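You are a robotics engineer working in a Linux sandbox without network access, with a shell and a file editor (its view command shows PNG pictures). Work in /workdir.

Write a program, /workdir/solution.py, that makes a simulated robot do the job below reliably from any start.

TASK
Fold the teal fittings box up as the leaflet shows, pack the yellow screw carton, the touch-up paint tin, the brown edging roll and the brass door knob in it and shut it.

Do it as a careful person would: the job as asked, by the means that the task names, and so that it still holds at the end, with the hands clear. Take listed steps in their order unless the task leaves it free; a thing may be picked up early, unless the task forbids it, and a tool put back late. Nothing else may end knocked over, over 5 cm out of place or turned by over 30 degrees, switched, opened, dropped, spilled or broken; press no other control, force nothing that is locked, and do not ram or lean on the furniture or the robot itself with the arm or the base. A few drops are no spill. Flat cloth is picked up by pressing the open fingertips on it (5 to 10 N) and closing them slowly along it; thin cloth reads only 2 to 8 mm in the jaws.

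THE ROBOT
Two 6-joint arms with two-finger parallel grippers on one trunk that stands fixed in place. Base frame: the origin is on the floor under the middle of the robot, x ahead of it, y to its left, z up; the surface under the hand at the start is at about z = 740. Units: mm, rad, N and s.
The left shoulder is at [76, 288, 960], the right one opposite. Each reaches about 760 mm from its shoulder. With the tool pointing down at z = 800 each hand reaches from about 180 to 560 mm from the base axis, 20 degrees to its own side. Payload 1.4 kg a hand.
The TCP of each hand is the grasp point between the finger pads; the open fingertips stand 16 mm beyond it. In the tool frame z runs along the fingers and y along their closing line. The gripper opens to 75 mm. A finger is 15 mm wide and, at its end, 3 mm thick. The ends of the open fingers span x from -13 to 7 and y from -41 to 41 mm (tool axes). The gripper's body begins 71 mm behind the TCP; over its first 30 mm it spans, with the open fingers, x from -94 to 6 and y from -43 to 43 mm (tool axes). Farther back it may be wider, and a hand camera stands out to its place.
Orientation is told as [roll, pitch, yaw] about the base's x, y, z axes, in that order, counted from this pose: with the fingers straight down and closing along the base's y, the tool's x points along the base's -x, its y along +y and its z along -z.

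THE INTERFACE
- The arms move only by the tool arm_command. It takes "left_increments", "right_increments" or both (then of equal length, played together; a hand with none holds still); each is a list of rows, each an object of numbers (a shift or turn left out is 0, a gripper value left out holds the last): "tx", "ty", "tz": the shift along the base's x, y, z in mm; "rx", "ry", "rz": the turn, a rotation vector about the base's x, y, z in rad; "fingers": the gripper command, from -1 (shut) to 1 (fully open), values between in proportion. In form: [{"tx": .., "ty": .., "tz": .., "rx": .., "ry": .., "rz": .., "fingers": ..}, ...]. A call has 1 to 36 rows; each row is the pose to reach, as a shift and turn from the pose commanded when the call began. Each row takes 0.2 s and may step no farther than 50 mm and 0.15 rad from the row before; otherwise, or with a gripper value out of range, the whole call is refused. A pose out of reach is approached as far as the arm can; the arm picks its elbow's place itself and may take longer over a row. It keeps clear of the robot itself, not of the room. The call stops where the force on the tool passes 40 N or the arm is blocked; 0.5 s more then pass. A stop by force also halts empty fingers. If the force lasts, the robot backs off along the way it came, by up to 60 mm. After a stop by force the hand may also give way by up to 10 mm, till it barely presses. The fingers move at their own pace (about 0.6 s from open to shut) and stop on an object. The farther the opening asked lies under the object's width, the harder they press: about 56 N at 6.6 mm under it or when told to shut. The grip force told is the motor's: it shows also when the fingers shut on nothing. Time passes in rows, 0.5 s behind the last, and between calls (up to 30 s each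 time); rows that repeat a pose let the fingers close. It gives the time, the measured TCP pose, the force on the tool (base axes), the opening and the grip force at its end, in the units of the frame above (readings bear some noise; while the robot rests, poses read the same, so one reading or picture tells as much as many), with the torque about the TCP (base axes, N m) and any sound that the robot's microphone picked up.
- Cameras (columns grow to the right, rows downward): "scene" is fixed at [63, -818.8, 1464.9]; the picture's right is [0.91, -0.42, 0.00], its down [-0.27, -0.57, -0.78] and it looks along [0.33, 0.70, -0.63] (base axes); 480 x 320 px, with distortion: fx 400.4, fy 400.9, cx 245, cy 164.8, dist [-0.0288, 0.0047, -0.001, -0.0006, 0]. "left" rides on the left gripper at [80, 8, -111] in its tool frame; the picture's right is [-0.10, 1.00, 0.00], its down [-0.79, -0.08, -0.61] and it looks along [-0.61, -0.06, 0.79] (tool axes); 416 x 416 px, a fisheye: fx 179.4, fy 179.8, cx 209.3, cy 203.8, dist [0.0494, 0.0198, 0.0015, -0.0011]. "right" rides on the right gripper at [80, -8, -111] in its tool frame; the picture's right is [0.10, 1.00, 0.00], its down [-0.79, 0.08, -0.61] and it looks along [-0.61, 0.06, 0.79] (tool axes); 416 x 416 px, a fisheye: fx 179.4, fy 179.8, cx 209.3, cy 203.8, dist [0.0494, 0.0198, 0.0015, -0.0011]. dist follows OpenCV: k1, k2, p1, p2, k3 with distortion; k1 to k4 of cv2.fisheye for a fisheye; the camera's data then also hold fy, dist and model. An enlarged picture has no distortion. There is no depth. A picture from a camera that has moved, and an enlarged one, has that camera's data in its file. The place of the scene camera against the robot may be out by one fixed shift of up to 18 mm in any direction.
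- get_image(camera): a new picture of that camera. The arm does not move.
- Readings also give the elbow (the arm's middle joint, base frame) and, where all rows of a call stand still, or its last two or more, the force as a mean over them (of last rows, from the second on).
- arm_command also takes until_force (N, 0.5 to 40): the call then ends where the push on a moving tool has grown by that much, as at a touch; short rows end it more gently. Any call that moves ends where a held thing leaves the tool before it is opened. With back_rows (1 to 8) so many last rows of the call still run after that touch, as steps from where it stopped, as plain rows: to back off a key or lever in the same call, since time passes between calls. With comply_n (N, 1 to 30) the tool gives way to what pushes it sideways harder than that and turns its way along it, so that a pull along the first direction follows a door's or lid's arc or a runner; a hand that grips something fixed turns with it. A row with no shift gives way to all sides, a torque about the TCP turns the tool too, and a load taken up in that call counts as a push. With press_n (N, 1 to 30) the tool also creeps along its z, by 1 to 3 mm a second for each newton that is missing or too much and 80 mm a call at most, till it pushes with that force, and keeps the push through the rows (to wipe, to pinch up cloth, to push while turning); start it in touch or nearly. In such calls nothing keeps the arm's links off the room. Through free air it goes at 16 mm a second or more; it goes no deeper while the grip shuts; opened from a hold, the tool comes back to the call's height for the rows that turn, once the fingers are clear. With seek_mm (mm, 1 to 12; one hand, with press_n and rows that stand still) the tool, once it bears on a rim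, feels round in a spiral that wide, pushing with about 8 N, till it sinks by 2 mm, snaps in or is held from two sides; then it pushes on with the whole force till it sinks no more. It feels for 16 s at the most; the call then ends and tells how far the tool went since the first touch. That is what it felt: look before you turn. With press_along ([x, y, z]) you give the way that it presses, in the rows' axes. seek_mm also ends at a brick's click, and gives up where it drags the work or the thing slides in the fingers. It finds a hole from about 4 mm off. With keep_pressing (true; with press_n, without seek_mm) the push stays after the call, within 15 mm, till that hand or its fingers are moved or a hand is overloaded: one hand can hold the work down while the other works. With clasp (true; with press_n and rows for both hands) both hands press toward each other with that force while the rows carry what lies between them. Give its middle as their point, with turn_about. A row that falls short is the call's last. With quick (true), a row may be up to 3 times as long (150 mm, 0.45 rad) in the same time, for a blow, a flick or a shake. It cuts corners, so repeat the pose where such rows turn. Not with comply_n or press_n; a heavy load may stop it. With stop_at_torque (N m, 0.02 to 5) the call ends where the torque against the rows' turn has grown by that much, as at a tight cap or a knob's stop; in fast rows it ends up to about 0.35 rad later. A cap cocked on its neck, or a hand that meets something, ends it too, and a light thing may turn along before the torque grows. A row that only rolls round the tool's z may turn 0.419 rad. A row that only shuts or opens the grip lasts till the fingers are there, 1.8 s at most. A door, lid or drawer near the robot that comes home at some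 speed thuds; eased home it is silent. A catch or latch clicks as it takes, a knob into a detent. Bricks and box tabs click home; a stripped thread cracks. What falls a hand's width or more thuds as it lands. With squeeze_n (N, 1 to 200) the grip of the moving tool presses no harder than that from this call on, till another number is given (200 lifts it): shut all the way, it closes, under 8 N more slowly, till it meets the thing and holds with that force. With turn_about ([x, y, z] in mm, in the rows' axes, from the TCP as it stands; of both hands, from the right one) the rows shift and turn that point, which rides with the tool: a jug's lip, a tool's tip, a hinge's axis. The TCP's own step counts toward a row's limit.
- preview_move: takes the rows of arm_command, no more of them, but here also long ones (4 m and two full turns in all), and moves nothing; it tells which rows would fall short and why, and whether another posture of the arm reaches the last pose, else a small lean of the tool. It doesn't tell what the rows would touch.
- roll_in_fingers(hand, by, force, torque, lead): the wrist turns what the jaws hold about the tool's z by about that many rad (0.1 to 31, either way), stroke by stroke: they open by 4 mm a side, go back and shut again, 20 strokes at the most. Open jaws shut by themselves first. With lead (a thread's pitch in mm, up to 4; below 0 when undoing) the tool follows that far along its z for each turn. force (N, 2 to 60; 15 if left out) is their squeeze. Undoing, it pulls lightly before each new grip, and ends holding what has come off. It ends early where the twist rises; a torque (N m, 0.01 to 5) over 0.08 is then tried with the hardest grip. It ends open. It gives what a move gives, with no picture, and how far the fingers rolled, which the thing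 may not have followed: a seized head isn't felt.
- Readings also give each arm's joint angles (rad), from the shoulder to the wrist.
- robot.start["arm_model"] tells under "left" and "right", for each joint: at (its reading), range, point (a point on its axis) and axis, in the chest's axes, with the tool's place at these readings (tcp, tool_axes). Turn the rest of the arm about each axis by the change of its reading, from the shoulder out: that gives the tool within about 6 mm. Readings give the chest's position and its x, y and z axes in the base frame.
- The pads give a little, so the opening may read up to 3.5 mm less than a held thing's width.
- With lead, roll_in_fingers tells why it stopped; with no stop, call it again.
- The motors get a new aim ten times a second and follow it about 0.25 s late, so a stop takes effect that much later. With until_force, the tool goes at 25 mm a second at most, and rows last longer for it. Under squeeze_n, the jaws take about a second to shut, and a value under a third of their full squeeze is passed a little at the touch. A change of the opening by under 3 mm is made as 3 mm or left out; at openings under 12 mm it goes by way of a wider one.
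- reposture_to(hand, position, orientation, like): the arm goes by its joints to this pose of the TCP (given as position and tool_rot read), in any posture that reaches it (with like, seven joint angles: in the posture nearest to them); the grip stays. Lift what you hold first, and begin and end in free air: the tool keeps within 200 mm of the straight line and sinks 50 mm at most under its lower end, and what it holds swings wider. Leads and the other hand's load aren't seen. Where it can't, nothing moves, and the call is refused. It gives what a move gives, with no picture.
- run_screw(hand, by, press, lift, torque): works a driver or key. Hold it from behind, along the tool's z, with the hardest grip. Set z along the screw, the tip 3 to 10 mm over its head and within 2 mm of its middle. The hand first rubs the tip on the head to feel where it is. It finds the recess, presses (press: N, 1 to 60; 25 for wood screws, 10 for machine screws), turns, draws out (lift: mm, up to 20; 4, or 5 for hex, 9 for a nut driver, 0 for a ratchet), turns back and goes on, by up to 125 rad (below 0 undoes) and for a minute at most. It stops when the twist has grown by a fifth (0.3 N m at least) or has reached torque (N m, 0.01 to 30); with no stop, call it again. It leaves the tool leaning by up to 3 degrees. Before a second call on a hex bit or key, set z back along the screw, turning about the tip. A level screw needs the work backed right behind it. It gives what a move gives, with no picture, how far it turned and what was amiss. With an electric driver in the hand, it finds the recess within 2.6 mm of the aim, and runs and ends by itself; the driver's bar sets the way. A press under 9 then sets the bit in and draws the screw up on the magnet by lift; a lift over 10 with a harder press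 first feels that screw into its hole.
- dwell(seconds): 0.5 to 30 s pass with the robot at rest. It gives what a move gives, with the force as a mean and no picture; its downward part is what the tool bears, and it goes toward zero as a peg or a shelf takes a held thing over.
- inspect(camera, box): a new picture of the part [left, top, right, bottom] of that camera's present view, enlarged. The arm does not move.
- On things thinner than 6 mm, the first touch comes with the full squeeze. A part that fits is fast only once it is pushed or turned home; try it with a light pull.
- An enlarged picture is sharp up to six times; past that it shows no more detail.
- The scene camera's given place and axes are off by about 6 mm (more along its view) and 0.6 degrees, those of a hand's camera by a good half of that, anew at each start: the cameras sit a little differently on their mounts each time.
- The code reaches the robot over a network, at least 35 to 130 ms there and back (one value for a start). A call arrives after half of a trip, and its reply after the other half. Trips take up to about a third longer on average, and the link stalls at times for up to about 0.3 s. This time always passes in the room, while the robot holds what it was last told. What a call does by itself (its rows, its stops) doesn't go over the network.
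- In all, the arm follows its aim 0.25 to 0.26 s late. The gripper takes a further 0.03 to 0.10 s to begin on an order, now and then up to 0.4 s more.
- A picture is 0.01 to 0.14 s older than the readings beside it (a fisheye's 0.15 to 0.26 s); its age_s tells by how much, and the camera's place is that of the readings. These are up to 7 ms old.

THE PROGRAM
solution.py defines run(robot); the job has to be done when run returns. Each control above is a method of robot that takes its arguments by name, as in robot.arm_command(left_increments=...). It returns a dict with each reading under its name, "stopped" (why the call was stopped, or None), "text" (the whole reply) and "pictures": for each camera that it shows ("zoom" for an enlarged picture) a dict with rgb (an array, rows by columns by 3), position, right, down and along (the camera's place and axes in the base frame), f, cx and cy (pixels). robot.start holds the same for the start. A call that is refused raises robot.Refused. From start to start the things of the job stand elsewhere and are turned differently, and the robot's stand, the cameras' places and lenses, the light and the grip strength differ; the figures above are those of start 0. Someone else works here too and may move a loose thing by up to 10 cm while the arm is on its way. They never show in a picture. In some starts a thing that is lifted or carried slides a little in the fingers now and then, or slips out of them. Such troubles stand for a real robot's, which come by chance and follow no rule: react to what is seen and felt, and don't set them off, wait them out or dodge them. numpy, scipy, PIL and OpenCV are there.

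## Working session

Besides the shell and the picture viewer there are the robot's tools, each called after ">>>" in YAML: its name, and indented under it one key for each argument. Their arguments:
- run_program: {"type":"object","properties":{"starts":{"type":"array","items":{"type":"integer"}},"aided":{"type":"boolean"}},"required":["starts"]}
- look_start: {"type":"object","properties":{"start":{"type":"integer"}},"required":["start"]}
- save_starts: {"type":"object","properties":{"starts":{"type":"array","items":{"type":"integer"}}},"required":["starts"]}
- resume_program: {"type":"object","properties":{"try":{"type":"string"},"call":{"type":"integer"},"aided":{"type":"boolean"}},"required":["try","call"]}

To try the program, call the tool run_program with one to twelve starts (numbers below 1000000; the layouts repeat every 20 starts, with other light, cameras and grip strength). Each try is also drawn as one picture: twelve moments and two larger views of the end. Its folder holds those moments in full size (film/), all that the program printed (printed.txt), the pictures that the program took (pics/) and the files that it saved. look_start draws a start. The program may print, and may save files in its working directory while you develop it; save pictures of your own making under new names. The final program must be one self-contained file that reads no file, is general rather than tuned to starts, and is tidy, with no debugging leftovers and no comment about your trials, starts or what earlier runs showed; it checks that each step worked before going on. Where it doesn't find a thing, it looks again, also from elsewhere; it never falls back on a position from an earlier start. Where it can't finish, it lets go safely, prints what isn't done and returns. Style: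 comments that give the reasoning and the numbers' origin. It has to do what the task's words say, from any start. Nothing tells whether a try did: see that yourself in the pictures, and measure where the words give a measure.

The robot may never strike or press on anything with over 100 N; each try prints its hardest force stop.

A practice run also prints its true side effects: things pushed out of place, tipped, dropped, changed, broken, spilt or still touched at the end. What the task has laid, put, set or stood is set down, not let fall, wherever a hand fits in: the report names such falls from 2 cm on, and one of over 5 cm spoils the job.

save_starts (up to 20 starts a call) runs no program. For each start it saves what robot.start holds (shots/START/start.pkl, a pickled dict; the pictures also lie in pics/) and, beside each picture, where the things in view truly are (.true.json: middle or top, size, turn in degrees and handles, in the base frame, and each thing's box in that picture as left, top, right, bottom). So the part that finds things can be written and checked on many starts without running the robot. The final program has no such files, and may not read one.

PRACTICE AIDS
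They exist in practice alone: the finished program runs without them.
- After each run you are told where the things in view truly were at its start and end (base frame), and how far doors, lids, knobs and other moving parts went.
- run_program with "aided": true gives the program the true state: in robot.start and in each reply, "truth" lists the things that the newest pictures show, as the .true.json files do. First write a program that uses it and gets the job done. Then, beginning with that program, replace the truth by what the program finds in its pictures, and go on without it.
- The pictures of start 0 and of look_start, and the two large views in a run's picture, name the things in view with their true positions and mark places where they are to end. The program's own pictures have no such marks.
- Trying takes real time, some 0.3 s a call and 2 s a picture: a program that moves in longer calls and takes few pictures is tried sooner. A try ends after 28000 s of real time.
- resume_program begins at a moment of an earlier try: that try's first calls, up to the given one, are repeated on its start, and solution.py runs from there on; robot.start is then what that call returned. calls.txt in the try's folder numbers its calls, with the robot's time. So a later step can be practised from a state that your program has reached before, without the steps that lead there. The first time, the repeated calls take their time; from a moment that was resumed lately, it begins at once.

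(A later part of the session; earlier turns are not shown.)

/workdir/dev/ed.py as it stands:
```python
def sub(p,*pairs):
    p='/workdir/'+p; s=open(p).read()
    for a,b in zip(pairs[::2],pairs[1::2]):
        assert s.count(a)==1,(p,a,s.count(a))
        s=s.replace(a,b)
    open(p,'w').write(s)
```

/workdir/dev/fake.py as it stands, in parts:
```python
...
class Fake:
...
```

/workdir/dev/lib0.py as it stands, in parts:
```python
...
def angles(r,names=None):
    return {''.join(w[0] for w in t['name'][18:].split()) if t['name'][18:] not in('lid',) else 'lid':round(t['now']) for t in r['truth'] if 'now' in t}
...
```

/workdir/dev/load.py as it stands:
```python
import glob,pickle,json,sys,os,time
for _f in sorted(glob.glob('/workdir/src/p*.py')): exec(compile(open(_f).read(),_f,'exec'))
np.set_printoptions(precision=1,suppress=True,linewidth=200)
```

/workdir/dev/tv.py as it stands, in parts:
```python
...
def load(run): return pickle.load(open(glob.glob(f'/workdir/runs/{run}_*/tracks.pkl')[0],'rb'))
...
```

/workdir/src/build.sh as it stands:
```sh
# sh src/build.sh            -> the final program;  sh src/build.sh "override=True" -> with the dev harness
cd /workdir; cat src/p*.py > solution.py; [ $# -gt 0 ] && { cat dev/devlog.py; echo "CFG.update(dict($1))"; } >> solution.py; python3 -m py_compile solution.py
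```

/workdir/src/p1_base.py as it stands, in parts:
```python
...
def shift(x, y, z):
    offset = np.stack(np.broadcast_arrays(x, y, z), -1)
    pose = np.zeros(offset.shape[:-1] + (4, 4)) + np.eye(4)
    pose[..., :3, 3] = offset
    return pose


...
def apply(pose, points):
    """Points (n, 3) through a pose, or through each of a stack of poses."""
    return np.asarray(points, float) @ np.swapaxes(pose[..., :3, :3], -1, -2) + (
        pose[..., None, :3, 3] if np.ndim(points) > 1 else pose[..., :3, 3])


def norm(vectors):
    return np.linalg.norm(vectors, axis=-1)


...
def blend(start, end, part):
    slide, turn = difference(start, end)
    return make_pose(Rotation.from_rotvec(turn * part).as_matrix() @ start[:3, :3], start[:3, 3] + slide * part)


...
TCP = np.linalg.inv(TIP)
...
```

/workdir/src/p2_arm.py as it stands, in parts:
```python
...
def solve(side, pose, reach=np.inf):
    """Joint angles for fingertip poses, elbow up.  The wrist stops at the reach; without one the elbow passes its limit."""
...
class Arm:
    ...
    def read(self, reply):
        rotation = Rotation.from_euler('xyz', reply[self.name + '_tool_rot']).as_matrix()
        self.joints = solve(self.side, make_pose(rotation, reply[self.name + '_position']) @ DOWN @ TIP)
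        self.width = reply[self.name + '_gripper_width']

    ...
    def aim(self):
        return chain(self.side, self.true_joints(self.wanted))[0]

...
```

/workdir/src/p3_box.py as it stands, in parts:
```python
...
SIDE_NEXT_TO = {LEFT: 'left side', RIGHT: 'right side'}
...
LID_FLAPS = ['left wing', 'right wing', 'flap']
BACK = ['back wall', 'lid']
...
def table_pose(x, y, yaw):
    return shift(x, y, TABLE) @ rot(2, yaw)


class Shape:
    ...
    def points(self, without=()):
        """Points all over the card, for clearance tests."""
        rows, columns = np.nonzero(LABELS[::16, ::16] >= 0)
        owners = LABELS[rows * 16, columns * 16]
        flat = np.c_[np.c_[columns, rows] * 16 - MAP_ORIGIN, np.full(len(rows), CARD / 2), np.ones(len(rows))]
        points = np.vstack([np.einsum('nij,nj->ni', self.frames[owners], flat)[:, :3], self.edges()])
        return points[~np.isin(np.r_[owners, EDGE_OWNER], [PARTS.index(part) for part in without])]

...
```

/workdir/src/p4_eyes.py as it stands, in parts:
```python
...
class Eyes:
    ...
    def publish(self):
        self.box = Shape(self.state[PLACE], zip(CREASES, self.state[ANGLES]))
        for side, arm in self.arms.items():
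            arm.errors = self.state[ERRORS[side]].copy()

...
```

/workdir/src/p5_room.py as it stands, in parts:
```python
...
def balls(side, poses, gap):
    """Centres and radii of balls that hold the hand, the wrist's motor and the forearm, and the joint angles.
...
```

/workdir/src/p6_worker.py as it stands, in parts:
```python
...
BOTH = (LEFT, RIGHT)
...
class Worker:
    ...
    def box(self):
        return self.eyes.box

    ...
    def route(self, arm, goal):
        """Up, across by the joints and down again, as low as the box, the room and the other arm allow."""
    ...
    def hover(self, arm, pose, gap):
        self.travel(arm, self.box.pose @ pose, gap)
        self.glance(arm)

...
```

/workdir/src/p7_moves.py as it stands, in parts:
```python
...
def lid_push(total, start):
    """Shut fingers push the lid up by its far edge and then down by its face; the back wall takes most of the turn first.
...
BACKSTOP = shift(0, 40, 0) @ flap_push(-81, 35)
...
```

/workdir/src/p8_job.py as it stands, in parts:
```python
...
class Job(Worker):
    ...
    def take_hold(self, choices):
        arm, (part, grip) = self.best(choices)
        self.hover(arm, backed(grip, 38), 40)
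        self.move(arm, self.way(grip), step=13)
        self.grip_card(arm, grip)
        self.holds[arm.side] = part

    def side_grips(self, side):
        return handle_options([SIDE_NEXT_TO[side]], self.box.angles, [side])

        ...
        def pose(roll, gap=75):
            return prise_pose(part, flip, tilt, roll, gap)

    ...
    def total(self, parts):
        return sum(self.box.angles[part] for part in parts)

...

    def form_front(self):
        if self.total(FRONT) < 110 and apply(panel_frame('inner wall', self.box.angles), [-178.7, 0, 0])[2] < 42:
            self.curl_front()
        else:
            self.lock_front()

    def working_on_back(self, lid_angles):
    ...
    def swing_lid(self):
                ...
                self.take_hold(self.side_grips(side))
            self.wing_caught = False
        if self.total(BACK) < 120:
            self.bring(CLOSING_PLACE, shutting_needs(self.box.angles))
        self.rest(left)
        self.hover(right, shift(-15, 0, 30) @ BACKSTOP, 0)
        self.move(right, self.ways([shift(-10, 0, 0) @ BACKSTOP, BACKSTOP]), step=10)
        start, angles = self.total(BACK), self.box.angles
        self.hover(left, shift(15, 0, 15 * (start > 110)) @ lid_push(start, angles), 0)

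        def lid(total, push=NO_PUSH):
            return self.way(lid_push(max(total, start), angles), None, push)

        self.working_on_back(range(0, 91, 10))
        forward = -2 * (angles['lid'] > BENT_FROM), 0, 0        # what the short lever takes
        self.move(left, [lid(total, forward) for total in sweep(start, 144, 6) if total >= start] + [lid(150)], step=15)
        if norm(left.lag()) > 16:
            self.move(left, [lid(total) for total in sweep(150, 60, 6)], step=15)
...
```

```bash
cd /workdir && for r in 120 123 124 126 127 128 131 135 136 137; do echo "== $r"; grep -A6 -m1 -- "-- shutting" runs/072_start$r/full.txt | sed -n '5,7p' | cut -c1-120; done; sed -n 560,575p runs/072_start124/full.txt | cut -c1-150; cat dev/sheet.py; cat dev/tv.py
```

```text
== 120
586 travel<travel<hover l 260,29,69 lag -1,-0,-1 F -3,3,2 w0.0 
587 see glance<hover<swing_lid OK 126,0 at 388,-10,45 by -0,0,1 err 10,3,2
588 swing_lid<shut<stepped l 1,40,96 lag 4,-3,6 F 1,-0,3 w0.0 lid52.3
== 123
562 travel<travel<hover l 259,28,73 lag -2,2,-0 F -5,3,-0 w0.0 
563 see glance<hover<swing_lid OK 125,1 at 388,-12,45 by -1,-1,1 err 3,-6,-2
564 swing_lid<shut<stepped l 1,40,96 lag 2,-3,4 F 1,-2,4 w0.0 lid53.7
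== 124
557 travel<travel<hover l 255,28,81 lag 5,1,3 F -4,6,0 w0.0 
558 see glance<hover<swing_lid NO 89,51 at 396,-14,43 by 7,-5,-2 err 5,20,8
560 see glance<hover<swing_lid OK 408,36 at 393,-22,37 by 4,-13,-8 err 2,12,2
== 126
572 travel<travel<hover l 260,29,70 lag -1,-0,0 F -5,3,0 w0.0 
573 see glance<hover<swing_lid OK 131,2 at 383,-8,46 by -1,0,1 err 1,4,1
574 swing_lid<shut<stepped l 1,40,96 lag 2,-3,5 F -1,0,6 w0.0 lid53.2
== 127
611 travel<travel<hover l 255,28,81 lag -1,0,-1 F -5,4,1 w0.0 
612 see glance<hover<swing_lid OK 135,0 at 382,-7,46 by -1,1,0 err -6,2,-0
613 swing_lid<shut<stepped l 1,40,96 lag 2,-3,4 F 1,-2,3 w0.0 lid54.2
== 128
593 travel<travel<hover l 258,28,75 lag -2,-2,-1 F -5,5,1 w0.0 
594 see glance<hover<swing_lid OK 115,0 at 385,-11,45 by -0,-0,0 err -3,8,1
595 swing_lid<shut<stepped l 1,40,96 lag 2,-4,5 F 0,-1,3 w0.0 lid54.0
== 131
587 travel<travel<hover l 256,29,77 lag 2,-2,-2 F -10,8,-0 w0.0 
588 see glance<hover<swing_lid OK 109,1 at 386,-10,44 by -0,2,1 err -12,7,1
589 swing_lid<shut<stepped l 1,41,96 lag 1,-4,5 F 1,-0,4 w0.0 lid54.6
== 135
538 travel<travel<hover l 258,28,75 lag -1,2,1 F -5,5,-0 w0.0 
539 see glance<hover<swing_lid OK 133,0 at 387,-14,44 by 0,1,0 err -0,-4,-1
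540 swing_lid<shut<stepped l 1,40,96 lag 0,-2,4 F 1,4,2 w0.0 lid57.2
== 136
607 travel<travel<hover l 259,28,74 lag 0,-0,-1 F -5,5,-0 w0.0 
608 see glance<hover<swing_lid OK 104,1 at 384,-8,45 by -1,1,0 err -5,1,-0
609 swing_lid<shut<stepped l 1,40,96 lag 2,-4,4 F 1,0,5 w0.0 bw90.5 lid54.8
== 137
550 grip_card<take_hold<bring r 0,-98,27 lag -2,-0,-4 F -1,-0,3 w2.2 
551 bring<swing_lid<shut r 80,-97,27 lag -6,-4,-3 F -5,1,2 w2.2 
554 see look<bring<swing_lid OK 437,2 at 388,-17,44 by 3,-7,-1 err -3,1,0
597 travel<travel<rest r -350,-244,120 lag 0,-0,2 F -1,-4,-0 w74.9 
597 see find_box<recover OK 609,1 at 378,-4,45 by -7,6,0 err 2,10,2
597 -- shutting the lid 1135.1
598 travel<travel<hover r -96,-10,65 lag 0,1,-3 F -1,-1,2 w0.0 
599 see glance<hover<swing_lid OK 116,0 at 378,-2,45 by 1,2,-0 err 2,12,2
600 swing_lid<shut<stepped r -81,-8,35 lag -2,1,-2 F -3,1,2 w0.0 
601 travel<travel<hover l 265,28,61 lag -2,-0,-1 F -1,1,1 w0.0 
602 see glance<hover<swing_lid OK 143,8 at 379,-1,45 by 1,1,-0 err 3,13,2
603 swing_lid<shut<stepped l 1,40,96 lag 8,-5,13 F 2,-1,3 w0.0 bw90.5 lid46.9
604 swing_lid<shut<stepped l 1,40,96 lag 2,-5,4 F 1,-1,4 w0.0 bw90.5 lid54.6
605 swing_lid<shut<stepped r -110,-50,85 lag 0,1,1 F -0,1,-3 w0.0 bw90.5 lid54.7
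606 see glance<tuck_flap<swing_lid OK 89,0 at 376,-5,47 by -3,-4,2 err 4,12,1
607 tuck_flap<swing_lid<shut l -6,40,83 lag 7,-5,2 F 2,3,3 w0.0 bw90.5 lid66.4
607 tuck_flap<swing_lid<shut r -92,-50,76 lag -3,1,-3 F -4,1,1 w0.0 bw90.5 lid66.4
608 settle<tuck_flap<swing_lid l -6,39,83 lag 0,0,-0 F 2,-0,2 w0.0 bw90.5 lid69.5
609 settle<tuck_flap<swing_lid r -92,-50,76 lag 2,-0,2 F 0,1,-4 w0.0 bw90.5 lid69.4
import sys,pickle,glob,numpy as np
from PIL import Image,ImageDraw
run=glob.glob(f'/workdir/runs/{sys.argv[1]}_*')[0] if len(sys.argv[1])==3 else '/workdir/runs/'+sys.argv[1]
T,P=pickle.load(open(run+'/tracks.pkl','rb'))
ims=[]
for n in map(int,sys.argv[2:]):
    im=Image.fromarray(np.asarray(P[n][0]['rgb'],np.uint8)); im=im.resize((int(im.width*416/im.height),416)); ImageDraw.Draw(im).text((3,3),str(n),fill='yellow'); ims.append(im)
W=Image.new('RGB',(sum(i.width for i in ims),416)); x=0
for i in ims: W.paste(i,(x,0)); x+=i.width
W.save('/workdir/pics/sheet.png')
"""replay logged tracks: python3 dev/tv.py RUN n n ... -> pics/sheet.png (red belied, green borne out, grey neither)"""
import sys,glob
exec(open('/workdir/dev/rep.py').read())
def load(run): return pickle.load(open(glob.glob(f'/workdir/runs/{run}_*/tracks.pkl')[0],'rb'))
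def replay(rec,P,slack=None):
    arms={s:Arm(s) for s in(1,-1)}; E=Eyes(arms); E.state=rec['state'].copy(); E.covariance=rec['cov'].copy(); E.publish()
    if abs(rec['truth']['inner wall']-90)<12 and rec['truth']['wall top']>80: E.rigid.update(LOCKED)
    E.rigid-={p for p in LID_FLAPS if abs(E.box.angles[p])>2}
    V=[]
    for n in rec['views']:
        p,g,a,_=P[n]; arm=None
        if a: arm=Arm(a[0]); arm.joints,arm.sense=a[1],a[2]
        V.append(View(p,g,arm))
    got={}
    ag=E.agrees
    def spy(views):
        got['box']=E.box; got['tally']=sum(v.outline_tally(E.box) for v in views); got['state']=E.state.copy(); return ag(views)
    E.agrees=spy
    got['ok']=E.track(V,rec['slack'] if slack is None else slack,Loose(*rec['loose']) if rec['loose'] else NONE_LOOSE)
    for v in V: v.correct(got['state'])
    return E,V,got
def paint(v,shape,scale=1.5):
    im=cv2.resize(np.clip(v.rgb[...,::-1]*1.2,0,255).astype(np.uint8),None,fx=scale,fy=scale,interpolation=cv2.INTER_CUBIC)
    points,across,pixel,line,_=v.expect_edges(shape); margin=across*(2.5*pixel+2)[:,None]
    i,o=(card_or_wood(v.sample(v.warmth,points+k*margin)) for k in(-1,1))
    for p,l,a,b in zip(v.project(points),line,i,o):
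        c=(255,0,255) if l else (0,255,0) if a-b==2 else (0,0,255) if a<0 or b>0 else (160,160,160)
        if abs(p).max()<3000: cv2.circle(im,tuple(int(x) for x in (p+.5)*scale),1+(c==(0,0,255)),c,-1)
    return im
if __name__=='__main__' and len(sys.argv)>2 and 'tv.py' in sys.argv[0]:
    T,P=load(sys.argv[1]); ims=[]
    for n in map(int,sys.argv[2:]):
        rec=[t for t in T if t['n']==n][-1]; E,V,g=replay(rec,P)
        print(n,g['ok'],g['tally'],(g['box'].place-rec['tplace']).round(),{p[:14]:(round(g['box'].angles[p]),rec['truth'][p]) for p in CREASES if abs(g['box'].angles[p]-rec['truth'][p])>3})
        ims+=[paint(v,g['box'],620/max(v.rgb.shape)) for v in V]
    sheet(ims,min(3,len(ims)),'/workdir/pics/sheet.png')
```

```bash
cd /workdir && cat > dev/ck.py <<'E'
exec(open('/workdir/dev/load.py').read()); exec(open('/workdir/dev/fake.py').read())
def job_at(run,n):
    what,blob=pickle.load(open(glob.glob(f'/workdir/runs/{run}*/ck.pkl')[0],'rb'))[n]; d=pickle.loads(blob)
    st=pickle.load(open('/workdir/shots/0/start.pkl','rb')); r=Fake(st); j=Job(r)
    for s,a in j.arms.items(): vars(a).update(d['arms'][s]); r.c[s]=a.command@TCP
    j.eyes.state,j.eyes.covariance=d['state'],d['cov']; j.eyes.publish(); vars(j.room).update(d['room']); vars(j).update(d['job']); j.room.arms=j.arms
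    return j,d
E
cat > /tmp/a.py <<'E'
exec(open('/workdir/dev/ck.py').read())
for run,n in (('072_start124',553),('072_start127',607),('072_start120',582),('072_start131',583)):
    j,d=job_at(run,n); L,R=j.arms[1],j.arms[-1]
    R.wanted=R.joints=solve(-1,j.box.pose@BACKSTOP); R.width=0
    goal=j.box.pose@shift(15,0,0)@lid_push(j.total(BACK),j.box.angles)
    P=np.array([L.aim()]+j.route(L,goal)); P=np.array([blend(a,b,t) for a,b in zip(P,P[1:]) for t in (0.33,0.67,1)])
    inv=np.linalg.inv(j.box.pose); print(run,{p:(round(j.box.angles[p]),d['truth'][p][1]['now']) for p in BACK+LID_FLAPS},len(P))
    c,r,_=balls(1,P,10); C=j.box.points(); D=norm(c[:,:,None]-C)-r[:,None]
    for i in list(range(len(P)))[-14::2]+[len(P)-1]:
        a,b=np.unravel_index(D[i].argmin(),D[i].shape); print('  ',i,apply(inv,P[i][:3,3]).round(),D[i].min().round(),a,apply(inv,C[b]).round())
E
python3 /tmp/a.py; python3 dev/sheet.py 072_start124 555 558 559 560
```

```text
072_start124 {'back wall': (25, 29.5), 'lid': (6, -0.3), 'left wing': (87, 86.0), 'right wing': (89, 87.3), 'flap': (81, 85.9)} 27
   13 [216. 210. 150.] 118.0 1 [204.  94. 117.]
   15 [220. 198. 150.] 108.0 1 [204.  94. 117.]
   17 [223. 186. 150.] 97.0 1 [204.  94. 117.]
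   19 [225. 173. 150.] 86.0 1 [204.  94. 117.]
   21 [227. 160. 150.] 76.0 1 [204.  94. 117.]
   23 [229. 146. 150.] 66.0 1 [204.  94. 117.]
   25 [246.  68. 102.] 3.0 1 [238.  80. 108.]
   26 [255.  29.  79.] 7.0 1 [243.  35.  96.]
072_start127 {'back wall': (28, 30.0), 'lid': (3, -0.2), 'left wing': (86, 84.7), 'right wing': (89, 87.0), 'flap': (85, 86.6)} 27
   13 [218. 206. 150.] 115.0 1 [204.  95. 117.]
   15 [221. 195. 150.] 105.0 1 [204.  95. 117.]
   17 [224. 184. 150.] 95.0 1 [204.  95. 117.]
   19 [227. 171. 150.] 85.0 1 [204.  95. 117.]
   21 [228. 159. 150.] 75.0 1 [204.  95. 117.]
   23 [230. 146. 150.] 66.0 1 [204.  95. 117.]
   25 [247.  68. 102.] 4.0 1 [238.  80. 107.]
   26 [255.  29.  79.] 7.0 1 [243.  35.  96.]
072_start120 {'back wall': (27, 26.8), 'lid': (-2, -0.8), 'left wing': (85, 84.9), 'right wing': (87, 86.9), 'flap': (83, 85.9)} 27
   13 [266. 206. 148.] 126.0 1 [213.  95. 108.]
   15 [267. 181. 148.] 106.0 1 [213.  95. 108.]
   17 [266. 154. 148.] 86.0 1 [239.  77. 117.]
   19 [261. 128. 149.] 64.0 1 [239.  77. 117.]
   21 [256. 103. 149.] 45.0 0 [239.  77. 117.]
   23 [249.  77. 150.] 31.0 0 [238.  73. 119.]
   25 [257.  44.  94.] 5.0 1 [246.  48.  95.]
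   26 [262.  28.  66.] 6.0 1 [250.  35.  83.]
072_start131 {'back wall': (25, 29.1), 'lid': (5, -0.2), 'left wing': (87, 86.9), 'right wing': (89, 87.0), 'flap': (85, 86.6)} 30
   16 [266. 192. 199.] 141.0 1 [230.  77. 125.]
   18 [266. 170. 199.] 123.0 1 [230.  77. 125.]
   20 [263. 146. 199.] 107.0 0 [230.  77. 125.]
   22 [258. 123. 199.] 92.0 0 [230.  77. 125.]
   24 [252. 101. 200.] 80.0 0 [228.  73. 128.]
   26 [245.  78. 200.] 72.0 0 [228.  73. 128.]
   28 [253.  45. 117.] 12.0 1 [233.  48. 119.]
   29 [257.  29.  76.] 7.0 1 [244.  35.  93.]
```

View /workdir/pics/sheet.png

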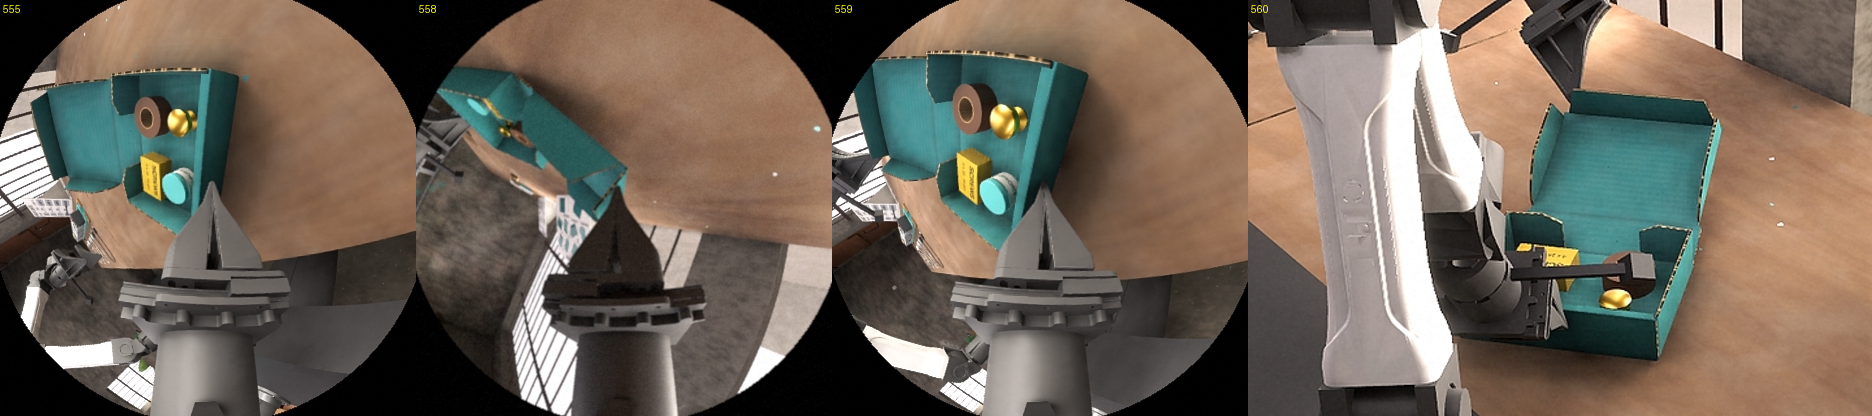

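```bash
cd /workdir && sed -n 480,488p runs/072_start128/full.txt | cut -c1-130; grep -n "pinpoint" runs/072_start128/full.txt | cut -c1-100 | sed -n '1,2p;9,16p'; echo; sed -n 526,535p runs/072_start136/full.txt | cut -c1-130;  grep -n "pinpoint" runs/072_start136/full.txt | cut -c1-100 | tail -7; echo; sed -n 44,53p runs/072_start134/full.txt | cut -c1-130; cat > dev/inside.py <<'E'
"""final truth of aided runs: python3 dev/inside.py 072"""
exec(open('/workdir/dev/load.py').read())
for run in sorted(glob.glob(f'/workdir/runs/{sys.argv[1]}_*')):
    T,P=pickle.load(open(run+'/tracks.pkl','rb')); out=[]
    CK=pickle.load(open(run+'/ck.pkl','rb')); n=[n for n,(w,_) in sorted(CK.items()) if w.startswith('shut')]
    if not n: print(run[-3:],'no shut'); continue
    for name in ('yellow screw carton','touch-up paint tin','brown edging roll','brass door knob'):
        # last picture at which the thing's truth changed
        last=None
        for k in sorted(P):
            t=P[k][3]
            if name in t and (last is None or t[name] is not last[0] and t[name]!=last[0]): last=(t[name],t['teal fittings box'])
        b=last[1]; B=table_pose(*b['centre'][:2],b['yaw']+90); out.append(apply(np.linalg.inv(B),last[0]['centre']).round().astype(int).tolist())
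    print(run[-3:],*out)
E
python3 dev/inside.py 072
```

```text
506 bring<pack<stepped r 141,-71,27 lag -3,-2,-1 F -5,1,2 w2.0 
509 see look<bring<pack OK 370,6 at 386,-12,44 by 1,-2,-1 err -2,8,0
510 let_go<travel<rest r -14,-99,80 lag -3,-2,-3 F -3,1,-2 w75.0 
511 travel<travel<rest r -347,-245,120 lag -1,-1,1 F -1,-1,-1 w75.0 
512 travel<travel<pick l 442,257,75 lag -3,2,-2 F -4,3,0 w66.0 
513 pinpoint sighting<locate<pick 532,511,32 off 11,30 0.00
513 TROUBLE packing the screw carton it is not where it should be
514 release_all<recover l 428,265,106 lag -1,-0,-3 F 5,-3,-1 w75.0 
515 travel<travel<rest l 255,369,120 lag -3,1,-2 F 3,1,-0 w75.0 
32:57 pinpoint sighting<locate<pick 595,323,120 off 2,-3 0.90
40:65 pinpoint sighting<locate<park 521,481,22 off 1,1 0.81
498:526 pinpoint sighting<find_thing<pack 313,2,124 off -26,7 0.00
499:526 pinpoint sighting<find_thing<pack 470,-14,146 off 31,6 0.00
500:526 pinpoint sighting<find_thing<pack 308,-151,-8 off -90,-90 0.00
509:539 pinpoint sighting<locate<pick 596,434,22 off 4,3 0.87
521:551 pinpoint sighting<locate<pack 375,38,134 off 0,-2 0.81
524:553 pinpoint sighting<locate<pick 479,366,0 off 2,-2 0.93
535:564 pinpoint sighting<locate<pack 343,-10,0 off 4,-6 0.67
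539:567 pinpoint sighting<locate<pick 385,-401,0 off 2,-1 0.41

546 -- packing the door knob 1019.5
547 travel<travel<pick r -196,-354,74 lag -2,0,-4 F 0,-2,0 w56.0 
548 pinpoint sighting<locate<pick 497,-401,0 off 0,-1 0.78
549 pick<pack<stepped r -197,-355,41 lag -1,0,-2 F 1,-0,3 w56.0 
550 settle<pick<pack r -197,-355,40 lag 1,3,-1 F -1,-0,-3 w56.0 
551 settle<pick<pack r -197,-355,40 lag 1,-4,2 F 1,-1,-2 w56.0 
552 pick<pack<stepped r -197,-355,9 lag -1,1,-3 F 1,-1,2 w56.0 
553 pick<pack<stepped r -197,-355,9 lag -2,2,-5 F 0,0,-0 w0.0 
553 TROUBLE packing the door knob the fingers read 0.0 mm, not its width
554 release_all<recover r -214,-339,62 lag 3,4,-1 F 3,-4,0 w19.9 
544:566 pinpoint sighting<locate<pick 498,-394,0 off 1,7 0.00
556:579 pinpoint sighting<find_thing<pack 381,22,0 off 4,-20 0.45
557:579 pinpoint sighting<find_thing<pack 367,13,0 off 28,15 0.09
558:579 pinpoint sighting<find_thing<pack 446,-13,0 off 6,5 0.14
559:579 pinpoint sighting<find_thing<pack 406,-28,0 off 7,31 0.00
568:592 pinpoint sighting<locate<pick 429,-395,0 off -2,0 0.79
579:603 pinpoint sighting<locate<pack 402,-54,0 off 4,4 0.75

68 travel<travel<pick r -74,-316,74 lag 3,2,-2 F 4,-2,2 w75.1 
69 pinpoint sighting<locate<pick 596,-247,0 off 0,0 0.35
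70 pick<park<stepped r -74,-315,41 lag 1,2,-0 F 2,-1,2 w75.1 
71 pick<park<stepped r -74,-315,9 lag 1,2,-1 F -1,-0,2 w75.1 
72 pick<park<stepped r -74,-315,9 lag -2,1,-5 F -4,2,-0 w37.1 
73 park<stepped r -225,-396,18 lag -1,1,-3 F 4,-4,-1 w0.3 
74 settle<put<park r -225,-396,18 lag 1,1,-0 F 6,-5,-2 w0.3 
75 put<park<stepped r -225,-396,9 lag 2,-1,3 F -1,0,1 w0.3 
75 TROUBLE moving the edging roll aside it has slipped out of the fingers
77 release_all<recover r -237,-383,62 lag -0,1,1 F 4,-3,-1 w20.3 
120 [29, 43, 15] [-25, 33, 18] [36, -43, 14] [-27, -45, 16]
123 [34, 44, 15] [-24, 36, 18] [34, -44, 14] [-21, -42, 16]
124 [29, 48, 15] [-24, 41, 18] [31, -41, 14] [-24, -43, 16]
126 [33, 56, 15] [-25, 37, 18] [37, -44, 14] [-21, -45, 16]
127 [33, 40, 15] [-27, 34, 18] [33, -43, 14] [-17, -41, 16]
128 [31, 48, 15] [-25, 36, 18] [37, -43, 14] [-20, -41, 16]
131 [30, 45, 15] [-24, 37, 18] [35, -42, 14] [-25, -40, 16]
134 no shut
135 [33, 47, 15] [-25, 40, 18] [32, -43, 14] [-23, -44, 16]
136 [31, 46, 15] [-25, 37, 18] [37, -39, 14] [-21, -41, 16]
137 [33, 49, 15] [-23, 37, 18] [32, -40, 14] [-26, -41, 16]
139 no shut
```

```bash
cd /workdir && cat > /tmp/e.py <<'E'
exec(open('dev/ed.py').read())
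sub('src/p8_job.py','''        self.hover(left, shift(15, 0, 15 * (start > 110)) @ lid_push(start, angles), 0)
''','''        self.hover(left, shift(35, 0, 25 * (start > 110)) @ lid_push(start, angles), 0)
''','''    def form_front(self):
''','''    def form_front(self):
        # A side that leans out holds its ear too high for the wall to go over it; a grip sets it upright.
        for side in BOTH:
            if self.box.angles[SIDE_NEXT_TO[side]] < 81:
                self.take_hold(self.side_grips(side))
''')
E
python3 /tmp/e.py; sh src/build.sh "override=False,troubles=10,verbose=False"
```

```text
(no output)
```

>>> run_program:
  starts: [145,149,150,153,158,154,159,142,152,141,144,147]
  aided: true

```text
start 145: the program ran to its end; ended at 1159 s after 611 calls; force stops 0; side effects: none; picture: runs/077_start145/film.png
truly, at the start (base frame, mm): teal fittings box middle [360.0, 57.0, 741.0], turned -90.0 degrees; yellow screw carton middle [330.0, 326.0, 752.0], turned -164.0 degrees; teal fittings box inside top [362.0, 57.0, 743.0], turned -90.0 degrees; touch-up paint tin middle [473.0, 320.0, 755.0], turned -33.0 degrees; brown edging roll middle [525.0, -170.0, 751.0], turned 83.0 degrees; brass door knob middle [437.0, -328.0, 753.0], turned 161.0 degrees; teal fittings box right side middle [359.0, -64.0, 741.0], turned to 0.0 degrees (shut 90.0, open 0.0); teal fittings box left side middle [361.0, 178.0, 741.0], turned to 0.0 degrees (shut 90.0, open 0.0); teal fittings box right front ear middle [257.0, -63.0, 741.0], turned to -0.0 degrees (shut 90.0, open 0.0); teal fittings box left front ear middle [259.0, 178.0, 741.0], turned to -0.0 degrees (shut 90.0, open 0.0); teal fittings box right back ear middle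 [459.0, -64.0, 741.0], turned to 0.0 degrees (shut 90.0, open 0.0); teal fittings box left back ear middle [461.0, 177.0, 741.0], turned to 0.0 degrees (shut 90.0, open 0.0); teal fittings box front wall middle [259.0, 58.0, 741.0], turned to -0.0 degrees (shut 90.0, open 0.0); teal fittings box wall top middle [232.0, 58.0, 741.0], turned to -0.0 degrees (shut 90.0, open 0.0); teal fittings box inner wall middle [205.0, 58.0, 741.0], turned to -0.0 degrees (shut 90.0, open 0.0); teal fittings box back wall middle [461.0, 56.0, 741.0], turned to -0.0 degrees (shut 90.0, open 0.0)
truly, at the end (base frame, mm): teal fittings box middle [378.0, -2.0, 741.0], turned -43.0 degrees; teal fittings box wall top middle [328.0, -55.0, 790.0], turned to 89.4 degrees (shut 90.0, open 0.0); teal fittings box left side middle [308.0, 65.0, 766.0], turned to 89.6 degrees (shut 90.0, open 0.0); teal fittings box left lid wing middle [313.0, 64.0, 768.0], turned to 87.8 degrees (shut 90.0, open 0.0); teal fittings box front wall middle [325.0, -58.0, 766.0], turned to 89.4 degrees (shut 90.0, open 0.0); teal fittings box inner wall middle [330.0, -52.0, 766.0], turned to 89.8 degrees (shut 90.0, open 0.0); pin-on hinge middle [429.0, -805.0, 759.0], turned -90.0 degrees; teal fittings box right side middle [448.0, -68.0, 766.0], turned to 89.5 degrees (shut 90.0, open 0.0); teal fittings box right lid wing middle [447.0, -64.0, 768.0], turned to 87.8 degrees (shut 90.0, open 0.0); teal fittings box back wall middle [431.0, 54.0, 766.0], turned to 90.5 degrees (shut 90.0, open 0.0); fittings box leaflet middle [732.0, -318.0, 873.0], turned -86.0 degrees
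truly, parts that move: teal fittings box right side turns from 90 (shut) to 0 (open) degrees: 0 at the start, 0 to 142.9 on the way, 89.5 at the end; teal fittings box left side turns from 90 (shut) to 0 (open) degrees: 0 at the start, 0 to 144.3 on the way, 89.6 at the end; teal fittings box right front ear turns from 90 (shut) to 0 (open) degrees: -0 at the start, -14.2 to 144.9 on the way, 89.6 at the end; teal fittings box left front ear turns from 90 (shut) to 0 (open) degrees: -0 at the start, -18.3 to 143.5 on the way, 89.6 at the end; teal fittings box right back ear turns from 90 (shut) to 0 (open) degrees: 0 at the start, -14.4 to 145 on the way, 86.2 at the end; teal fittings box left back ear turns from 90 (shut) to 0 (open) degrees: 0 at the start, -18.6 to 145.9 on the way, 90 at the end; teal fittings box front wall turns from 90 (shut) to 0 (open) degrees: -0 at the start, -1.1 to 91 on the way, 89.4 at the end; teal fittings box wall top turns from 90 (shut) to 0 (open) degrees: -0 at the start, -0 to 97 on the way, 89.4 at the end
The box is folded, packed and shut.
calls 611 real 2173 sim 1158.5 {'repos': '4,3', 'arm_c': '403,1469', 'get_i': '156,311', 'inspe': '37,44', 'dwell': '11,263'} truth fw89.4 wt89.4 iw89.8 bw90.5 lid92.1 flap88.1 ls89.6 lfe89.6 lbe90.0 lw87.8 rs89.5 rfe89.6 rbe86.2 rw87.5

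start 149: the program ran to its end; ended at 1092 s after 589 calls; force stops 0; side effects: none; picture: runs/077_start149/film.png
truly, at the start (base frame, mm): teal fittings box middle [360.0, -39.0, 741.0], turned -99.0 degrees; yellow screw carton middle [320.0, 199.0, 752.0], turned -34.0 degrees; teal fittings box inside top [362.0, -39.0, 743.0], turned -99.0 degrees; touch-up paint tin middle [563.0, 147.0, 755.0], turned 109.0 degrees; brown edging roll middle [394.0, -245.0, 751.0], turned -68.0 degrees; brass door knob middle [381.0, -336.0, 753.0], turned -65.0 degrees; teal fittings box right side middle [342.0, -159.0, 741.0], turned to 0.0 degrees (shut 90.0, open 0.0); teal fittings box right back ear middle [441.0, -173.0, 741.0], turned to 0.0 degrees (shut 90.0, open 0.0); teal fittings box right front ear middle [241.0, -143.0, 741.0], turned to -0.0 degrees (shut 90.0, open 0.0); teal fittings box back wall middle [460.0, -54.0, 741.0], turned to -0.0 degrees (shut 90.0, open 0.0); teal fittings box left front ear middle [277.0, 95.0, 741.0], turned to -0.0 degrees (shut 90.0, open 0.0); teal fittings box front wall middle [260.0, -24.0, 741.0], turned to -0.0 degrees (shut 90.0, open 0.0); teal fittings box right lid wing middle [540.0, -178.0, 741.0], turned to 0.0 degrees (shut 90.0, open 0.0); teal fittings box wall top middle [233.0, -20.0, 741.0], turned to -0.0 degrees (shut 90.0, open 0.0); teal fittings box inner wall middle [207.0, -16.0, 741.0], turned to -0.0 degrees (shut 90.0, open 0.0); teal fittings box left side middle [378.0, 80.0, 741.0], turned to 0.0 degrees (shut 90.0, open 0.0)
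truly, at the end (base frame, mm): teal fittings box wall top middle [328.0, -70.0, 790.0], turned to 89.4 degrees (shut 90.0, open 0.0); teal fittings box front wall middle [326.0, -72.0, 766.0], turned to 89.4 degrees (shut 90.0, open 0.0); teal fittings box inner wall middle [331.0, -67.0, 766.0], turned to 89.8 degrees (shut 90.0, open 0.0); fittings box leaflet middle [698.0, -442.0, 873.0], turned -90.0 degrees; teal fittings box right side middle [449.0, -84.0, 766.0], turned to 89.5 degrees (shut 90.0, open 0.0); teal fittings box right lid wing middle [448.0, -79.0, 768.0], turned to 87.8 degrees (shut 90.0, open 0.0); teal fittings box left side middle [310.0, 50.0, 766.0], turned to 89.5 degrees (shut 90.0, open 0.0); teal fittings box back wall middle [432.0, 38.0, 766.0], turned to 90.4 degrees (shut 90.0, open 0.0); teal fittings box lid middle [383.0, -14.0, 786.0], turned to 92.0 degrees (shut 90.0, open 0.0)
truly, parts that move: teal fittings box right side turns from 90 (shut) to 0 (open) degrees: 0 at the start, 0 to 143.4 on the way, 89.5 at the end; teal fittings box right back ear turns from 90 (shut) to 0 (open) degrees: 0 at the start, -16.4 to 146.5 on the way, 87.2 at the end; teal fittings box right front ear turns from 90 (shut) to 0 (open) degrees: -0 at the start, -16 to 144.5 on the way, 89.6 at the end; teal fittings box back wall turns from 90 (shut) to 0 (open) degrees: -0 at the start, -0.7 to 90.5 on the way, 90.4 at the end; teal fittings box left front ear turns from 90 (shut) to 0 (open) degrees: -0 at the start, -14 to 144.7 on the way, 89.6 at the end; teal fittings box front wall turns from 90 (shut) to 0 (open) degrees: -0 at the start, -0.5 to 91.1 on the way, 89.4 at the end; teal fittings box right lid wing turns from 90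 (shut) to 0 (open) degrees: 0 at the start, 0 to 145.7 on the way, 87.8 at the end; teal fittings box wall top turns from 90 (shut) to 0 (open) degrees: -0 at the start, -0 to 96.3 on the way, 89.4 at the end
The box is folded, packed and shut.
calls 589 real 2106 sim 1091.2 {'repos': '4,4', 'arm_c': '389,1410', 'get_i': '150,290', 'inspe': '35,42', 'dwell': '11,285'} truth fw89.4 wt89.4 iw89.8 bw90.4 lid92.0 flap88.3 ls89.5 lfe89.6 lbe89.9 lw87.8 rs89.5 rfe89.6 rbe87.2 rw87.8

start 150: the program ran to its end; ended at 1114 s after 598 calls; force stops 0; side effects: none; picture: runs/077_start150/film.png
truly, at the start (base frame, mm): teal fittings box middle [431.0, -42.0, 741.0], turned -97.0 degrees; yellow screw carton middle [265.0, 130.0, 752.0], turned -71.0 degrees; teal fittings box inside top [432.0, -42.0, 743.0], turned -97.0 degrees; touch-up paint tin middle [520.0, 223.0, 755.0], turned 151.0 degrees; brown edging roll middle [305.0, -261.0, 751.0], turned -140.0 degrees; brass door knob middle [456.0, -322.0, 753.0], turned -138.0 degrees; teal fittings box right side middle [415.0, -162.0, 741.0], turned to 0.0 degrees (shut 90.0, open 0.0); teal fittings box right front ear middle [314.0, -149.0, 741.0], turned to -0.0 degrees (shut 90.0, open 0.0); teal fittings box right back ear middle [515.0, -174.0, 742.0], turned to 0.0 degrees (shut 90.0, open 0.0); teal fittings box left front ear middle [345.0, 91.0, 742.0], turned to 0.0 degrees (shut 90.0, open 0.0); teal fittings box front wall middle [331.0, -29.0, 741.0], turned to -0.0 degrees (shut 90.0, open 0.0); teal fittings box inner wall middle [277.0, -22.0, 741.0], turned to -0.0 degrees (shut 90.0, open 0.0); teal fittings box wall top middle [304.0, -26.0, 741.0], turned to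 -0.0 degrees (shut 90.0, open 0.0); teal fittings box back wall middle [531.0, -55.0, 741.0], turned to -0.0 degrees (shut 90.0, open 0.0); teal fittings box left side middle [446.0, 78.0, 741.0], turned to 0.0 degrees (shut 90.0, open 0.0); teal fittings box right lid wing middle [614.0, -177.0, 742.0], turned to 0.0 degrees (shut 90.0, open 0.0)
truly, at the end (base frame, mm): teal fittings box wall top middle [332.0, -66.0, 790.0], turned to 89.5 degrees (shut 90.0, open 0.0); teal fittings box front wall middle [329.0, -69.0, 766.0], turned to 89.4 degrees (shut 90.0, open 0.0); teal fittings box left side middle [312.0, 53.0, 766.0], turned to 89.5 degrees (shut 90.0, open 0.0); teal fittings box inner wall middle [334.0, -64.0, 766.0], turned to 89.7 degrees (shut 90.0, open 0.0); fittings box leaflet middle [713.0, -415.0, 873.0], turned -90.0 degrees; teal fittings box right side middle [453.0, -80.0, 766.0], turned to 89.5 degrees (shut 90.0, open 0.0); teal fittings box right lid wing middle [451.0, -75.0, 768.0], turned to 87.8 degrees (shut 90.0, open 0.0); teal fittings box back wall middle [435.0, 42.0, 766.0], turned to 90.5 degrees (shut 90.0, open 0.0)
truly, parts that move: teal fittings box right side turns from 90 (shut) to 0 (open) degrees: 0 at the start, 0 to 142.4 on the way, 89.5 at the end; teal fittings box right front ear turns from 90 (shut) to 0 (open) degrees: -0 at the start, -13.3 to 144.4 on the way, 89.6 at the end; teal fittings box right back ear turns from 90 (shut) to 0 (open) degrees: 0 at the start, -13.5 to 146.1 on the way, 86.9 at the end; teal fittings box left front ear turns from 90 (shut) to 0 (open) degrees: 0 at the start, -14.1 to 144.1 on the way, 89.6 at the end; teal fittings box front wall turns from 90 (shut)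 to 0 (open) degrees: -0 at the start, -0 to 91.1 on the way, 89.4 at the end; teal fittings box inner wall turns from 90 (shut) to 0 (open) degrees: -0 at the start, -0 to 111 on the way, 89.7 at the end; teal fittings box wall top turns from 90 (shut) to 0 (open) degrees: -0 at the start, -0 to 96.1 on the way, 89.5 at the end; teal fittings box back wall turns from 90 (shut) to 0 (open) degrees: -0 at the start, -0.9 to 90.5 on the way, 90.5 at the end
The box is folded, packed and shut.
calls 598 real 2121 sim 1114.0 {'repos': '2,2', 'arm_c': '397,1422', 'get_i': '152,298', 'inspe': '36,47', 'dwell': '11,269'} truth fw89.4 wt89.5 iw89.7 bw90.5 lid92.1 flap88.1 ls89.5 lfe89.6 lbe90.0 lw87.8 rs89.5 rfe89.6 rbe86.9 rw87.8

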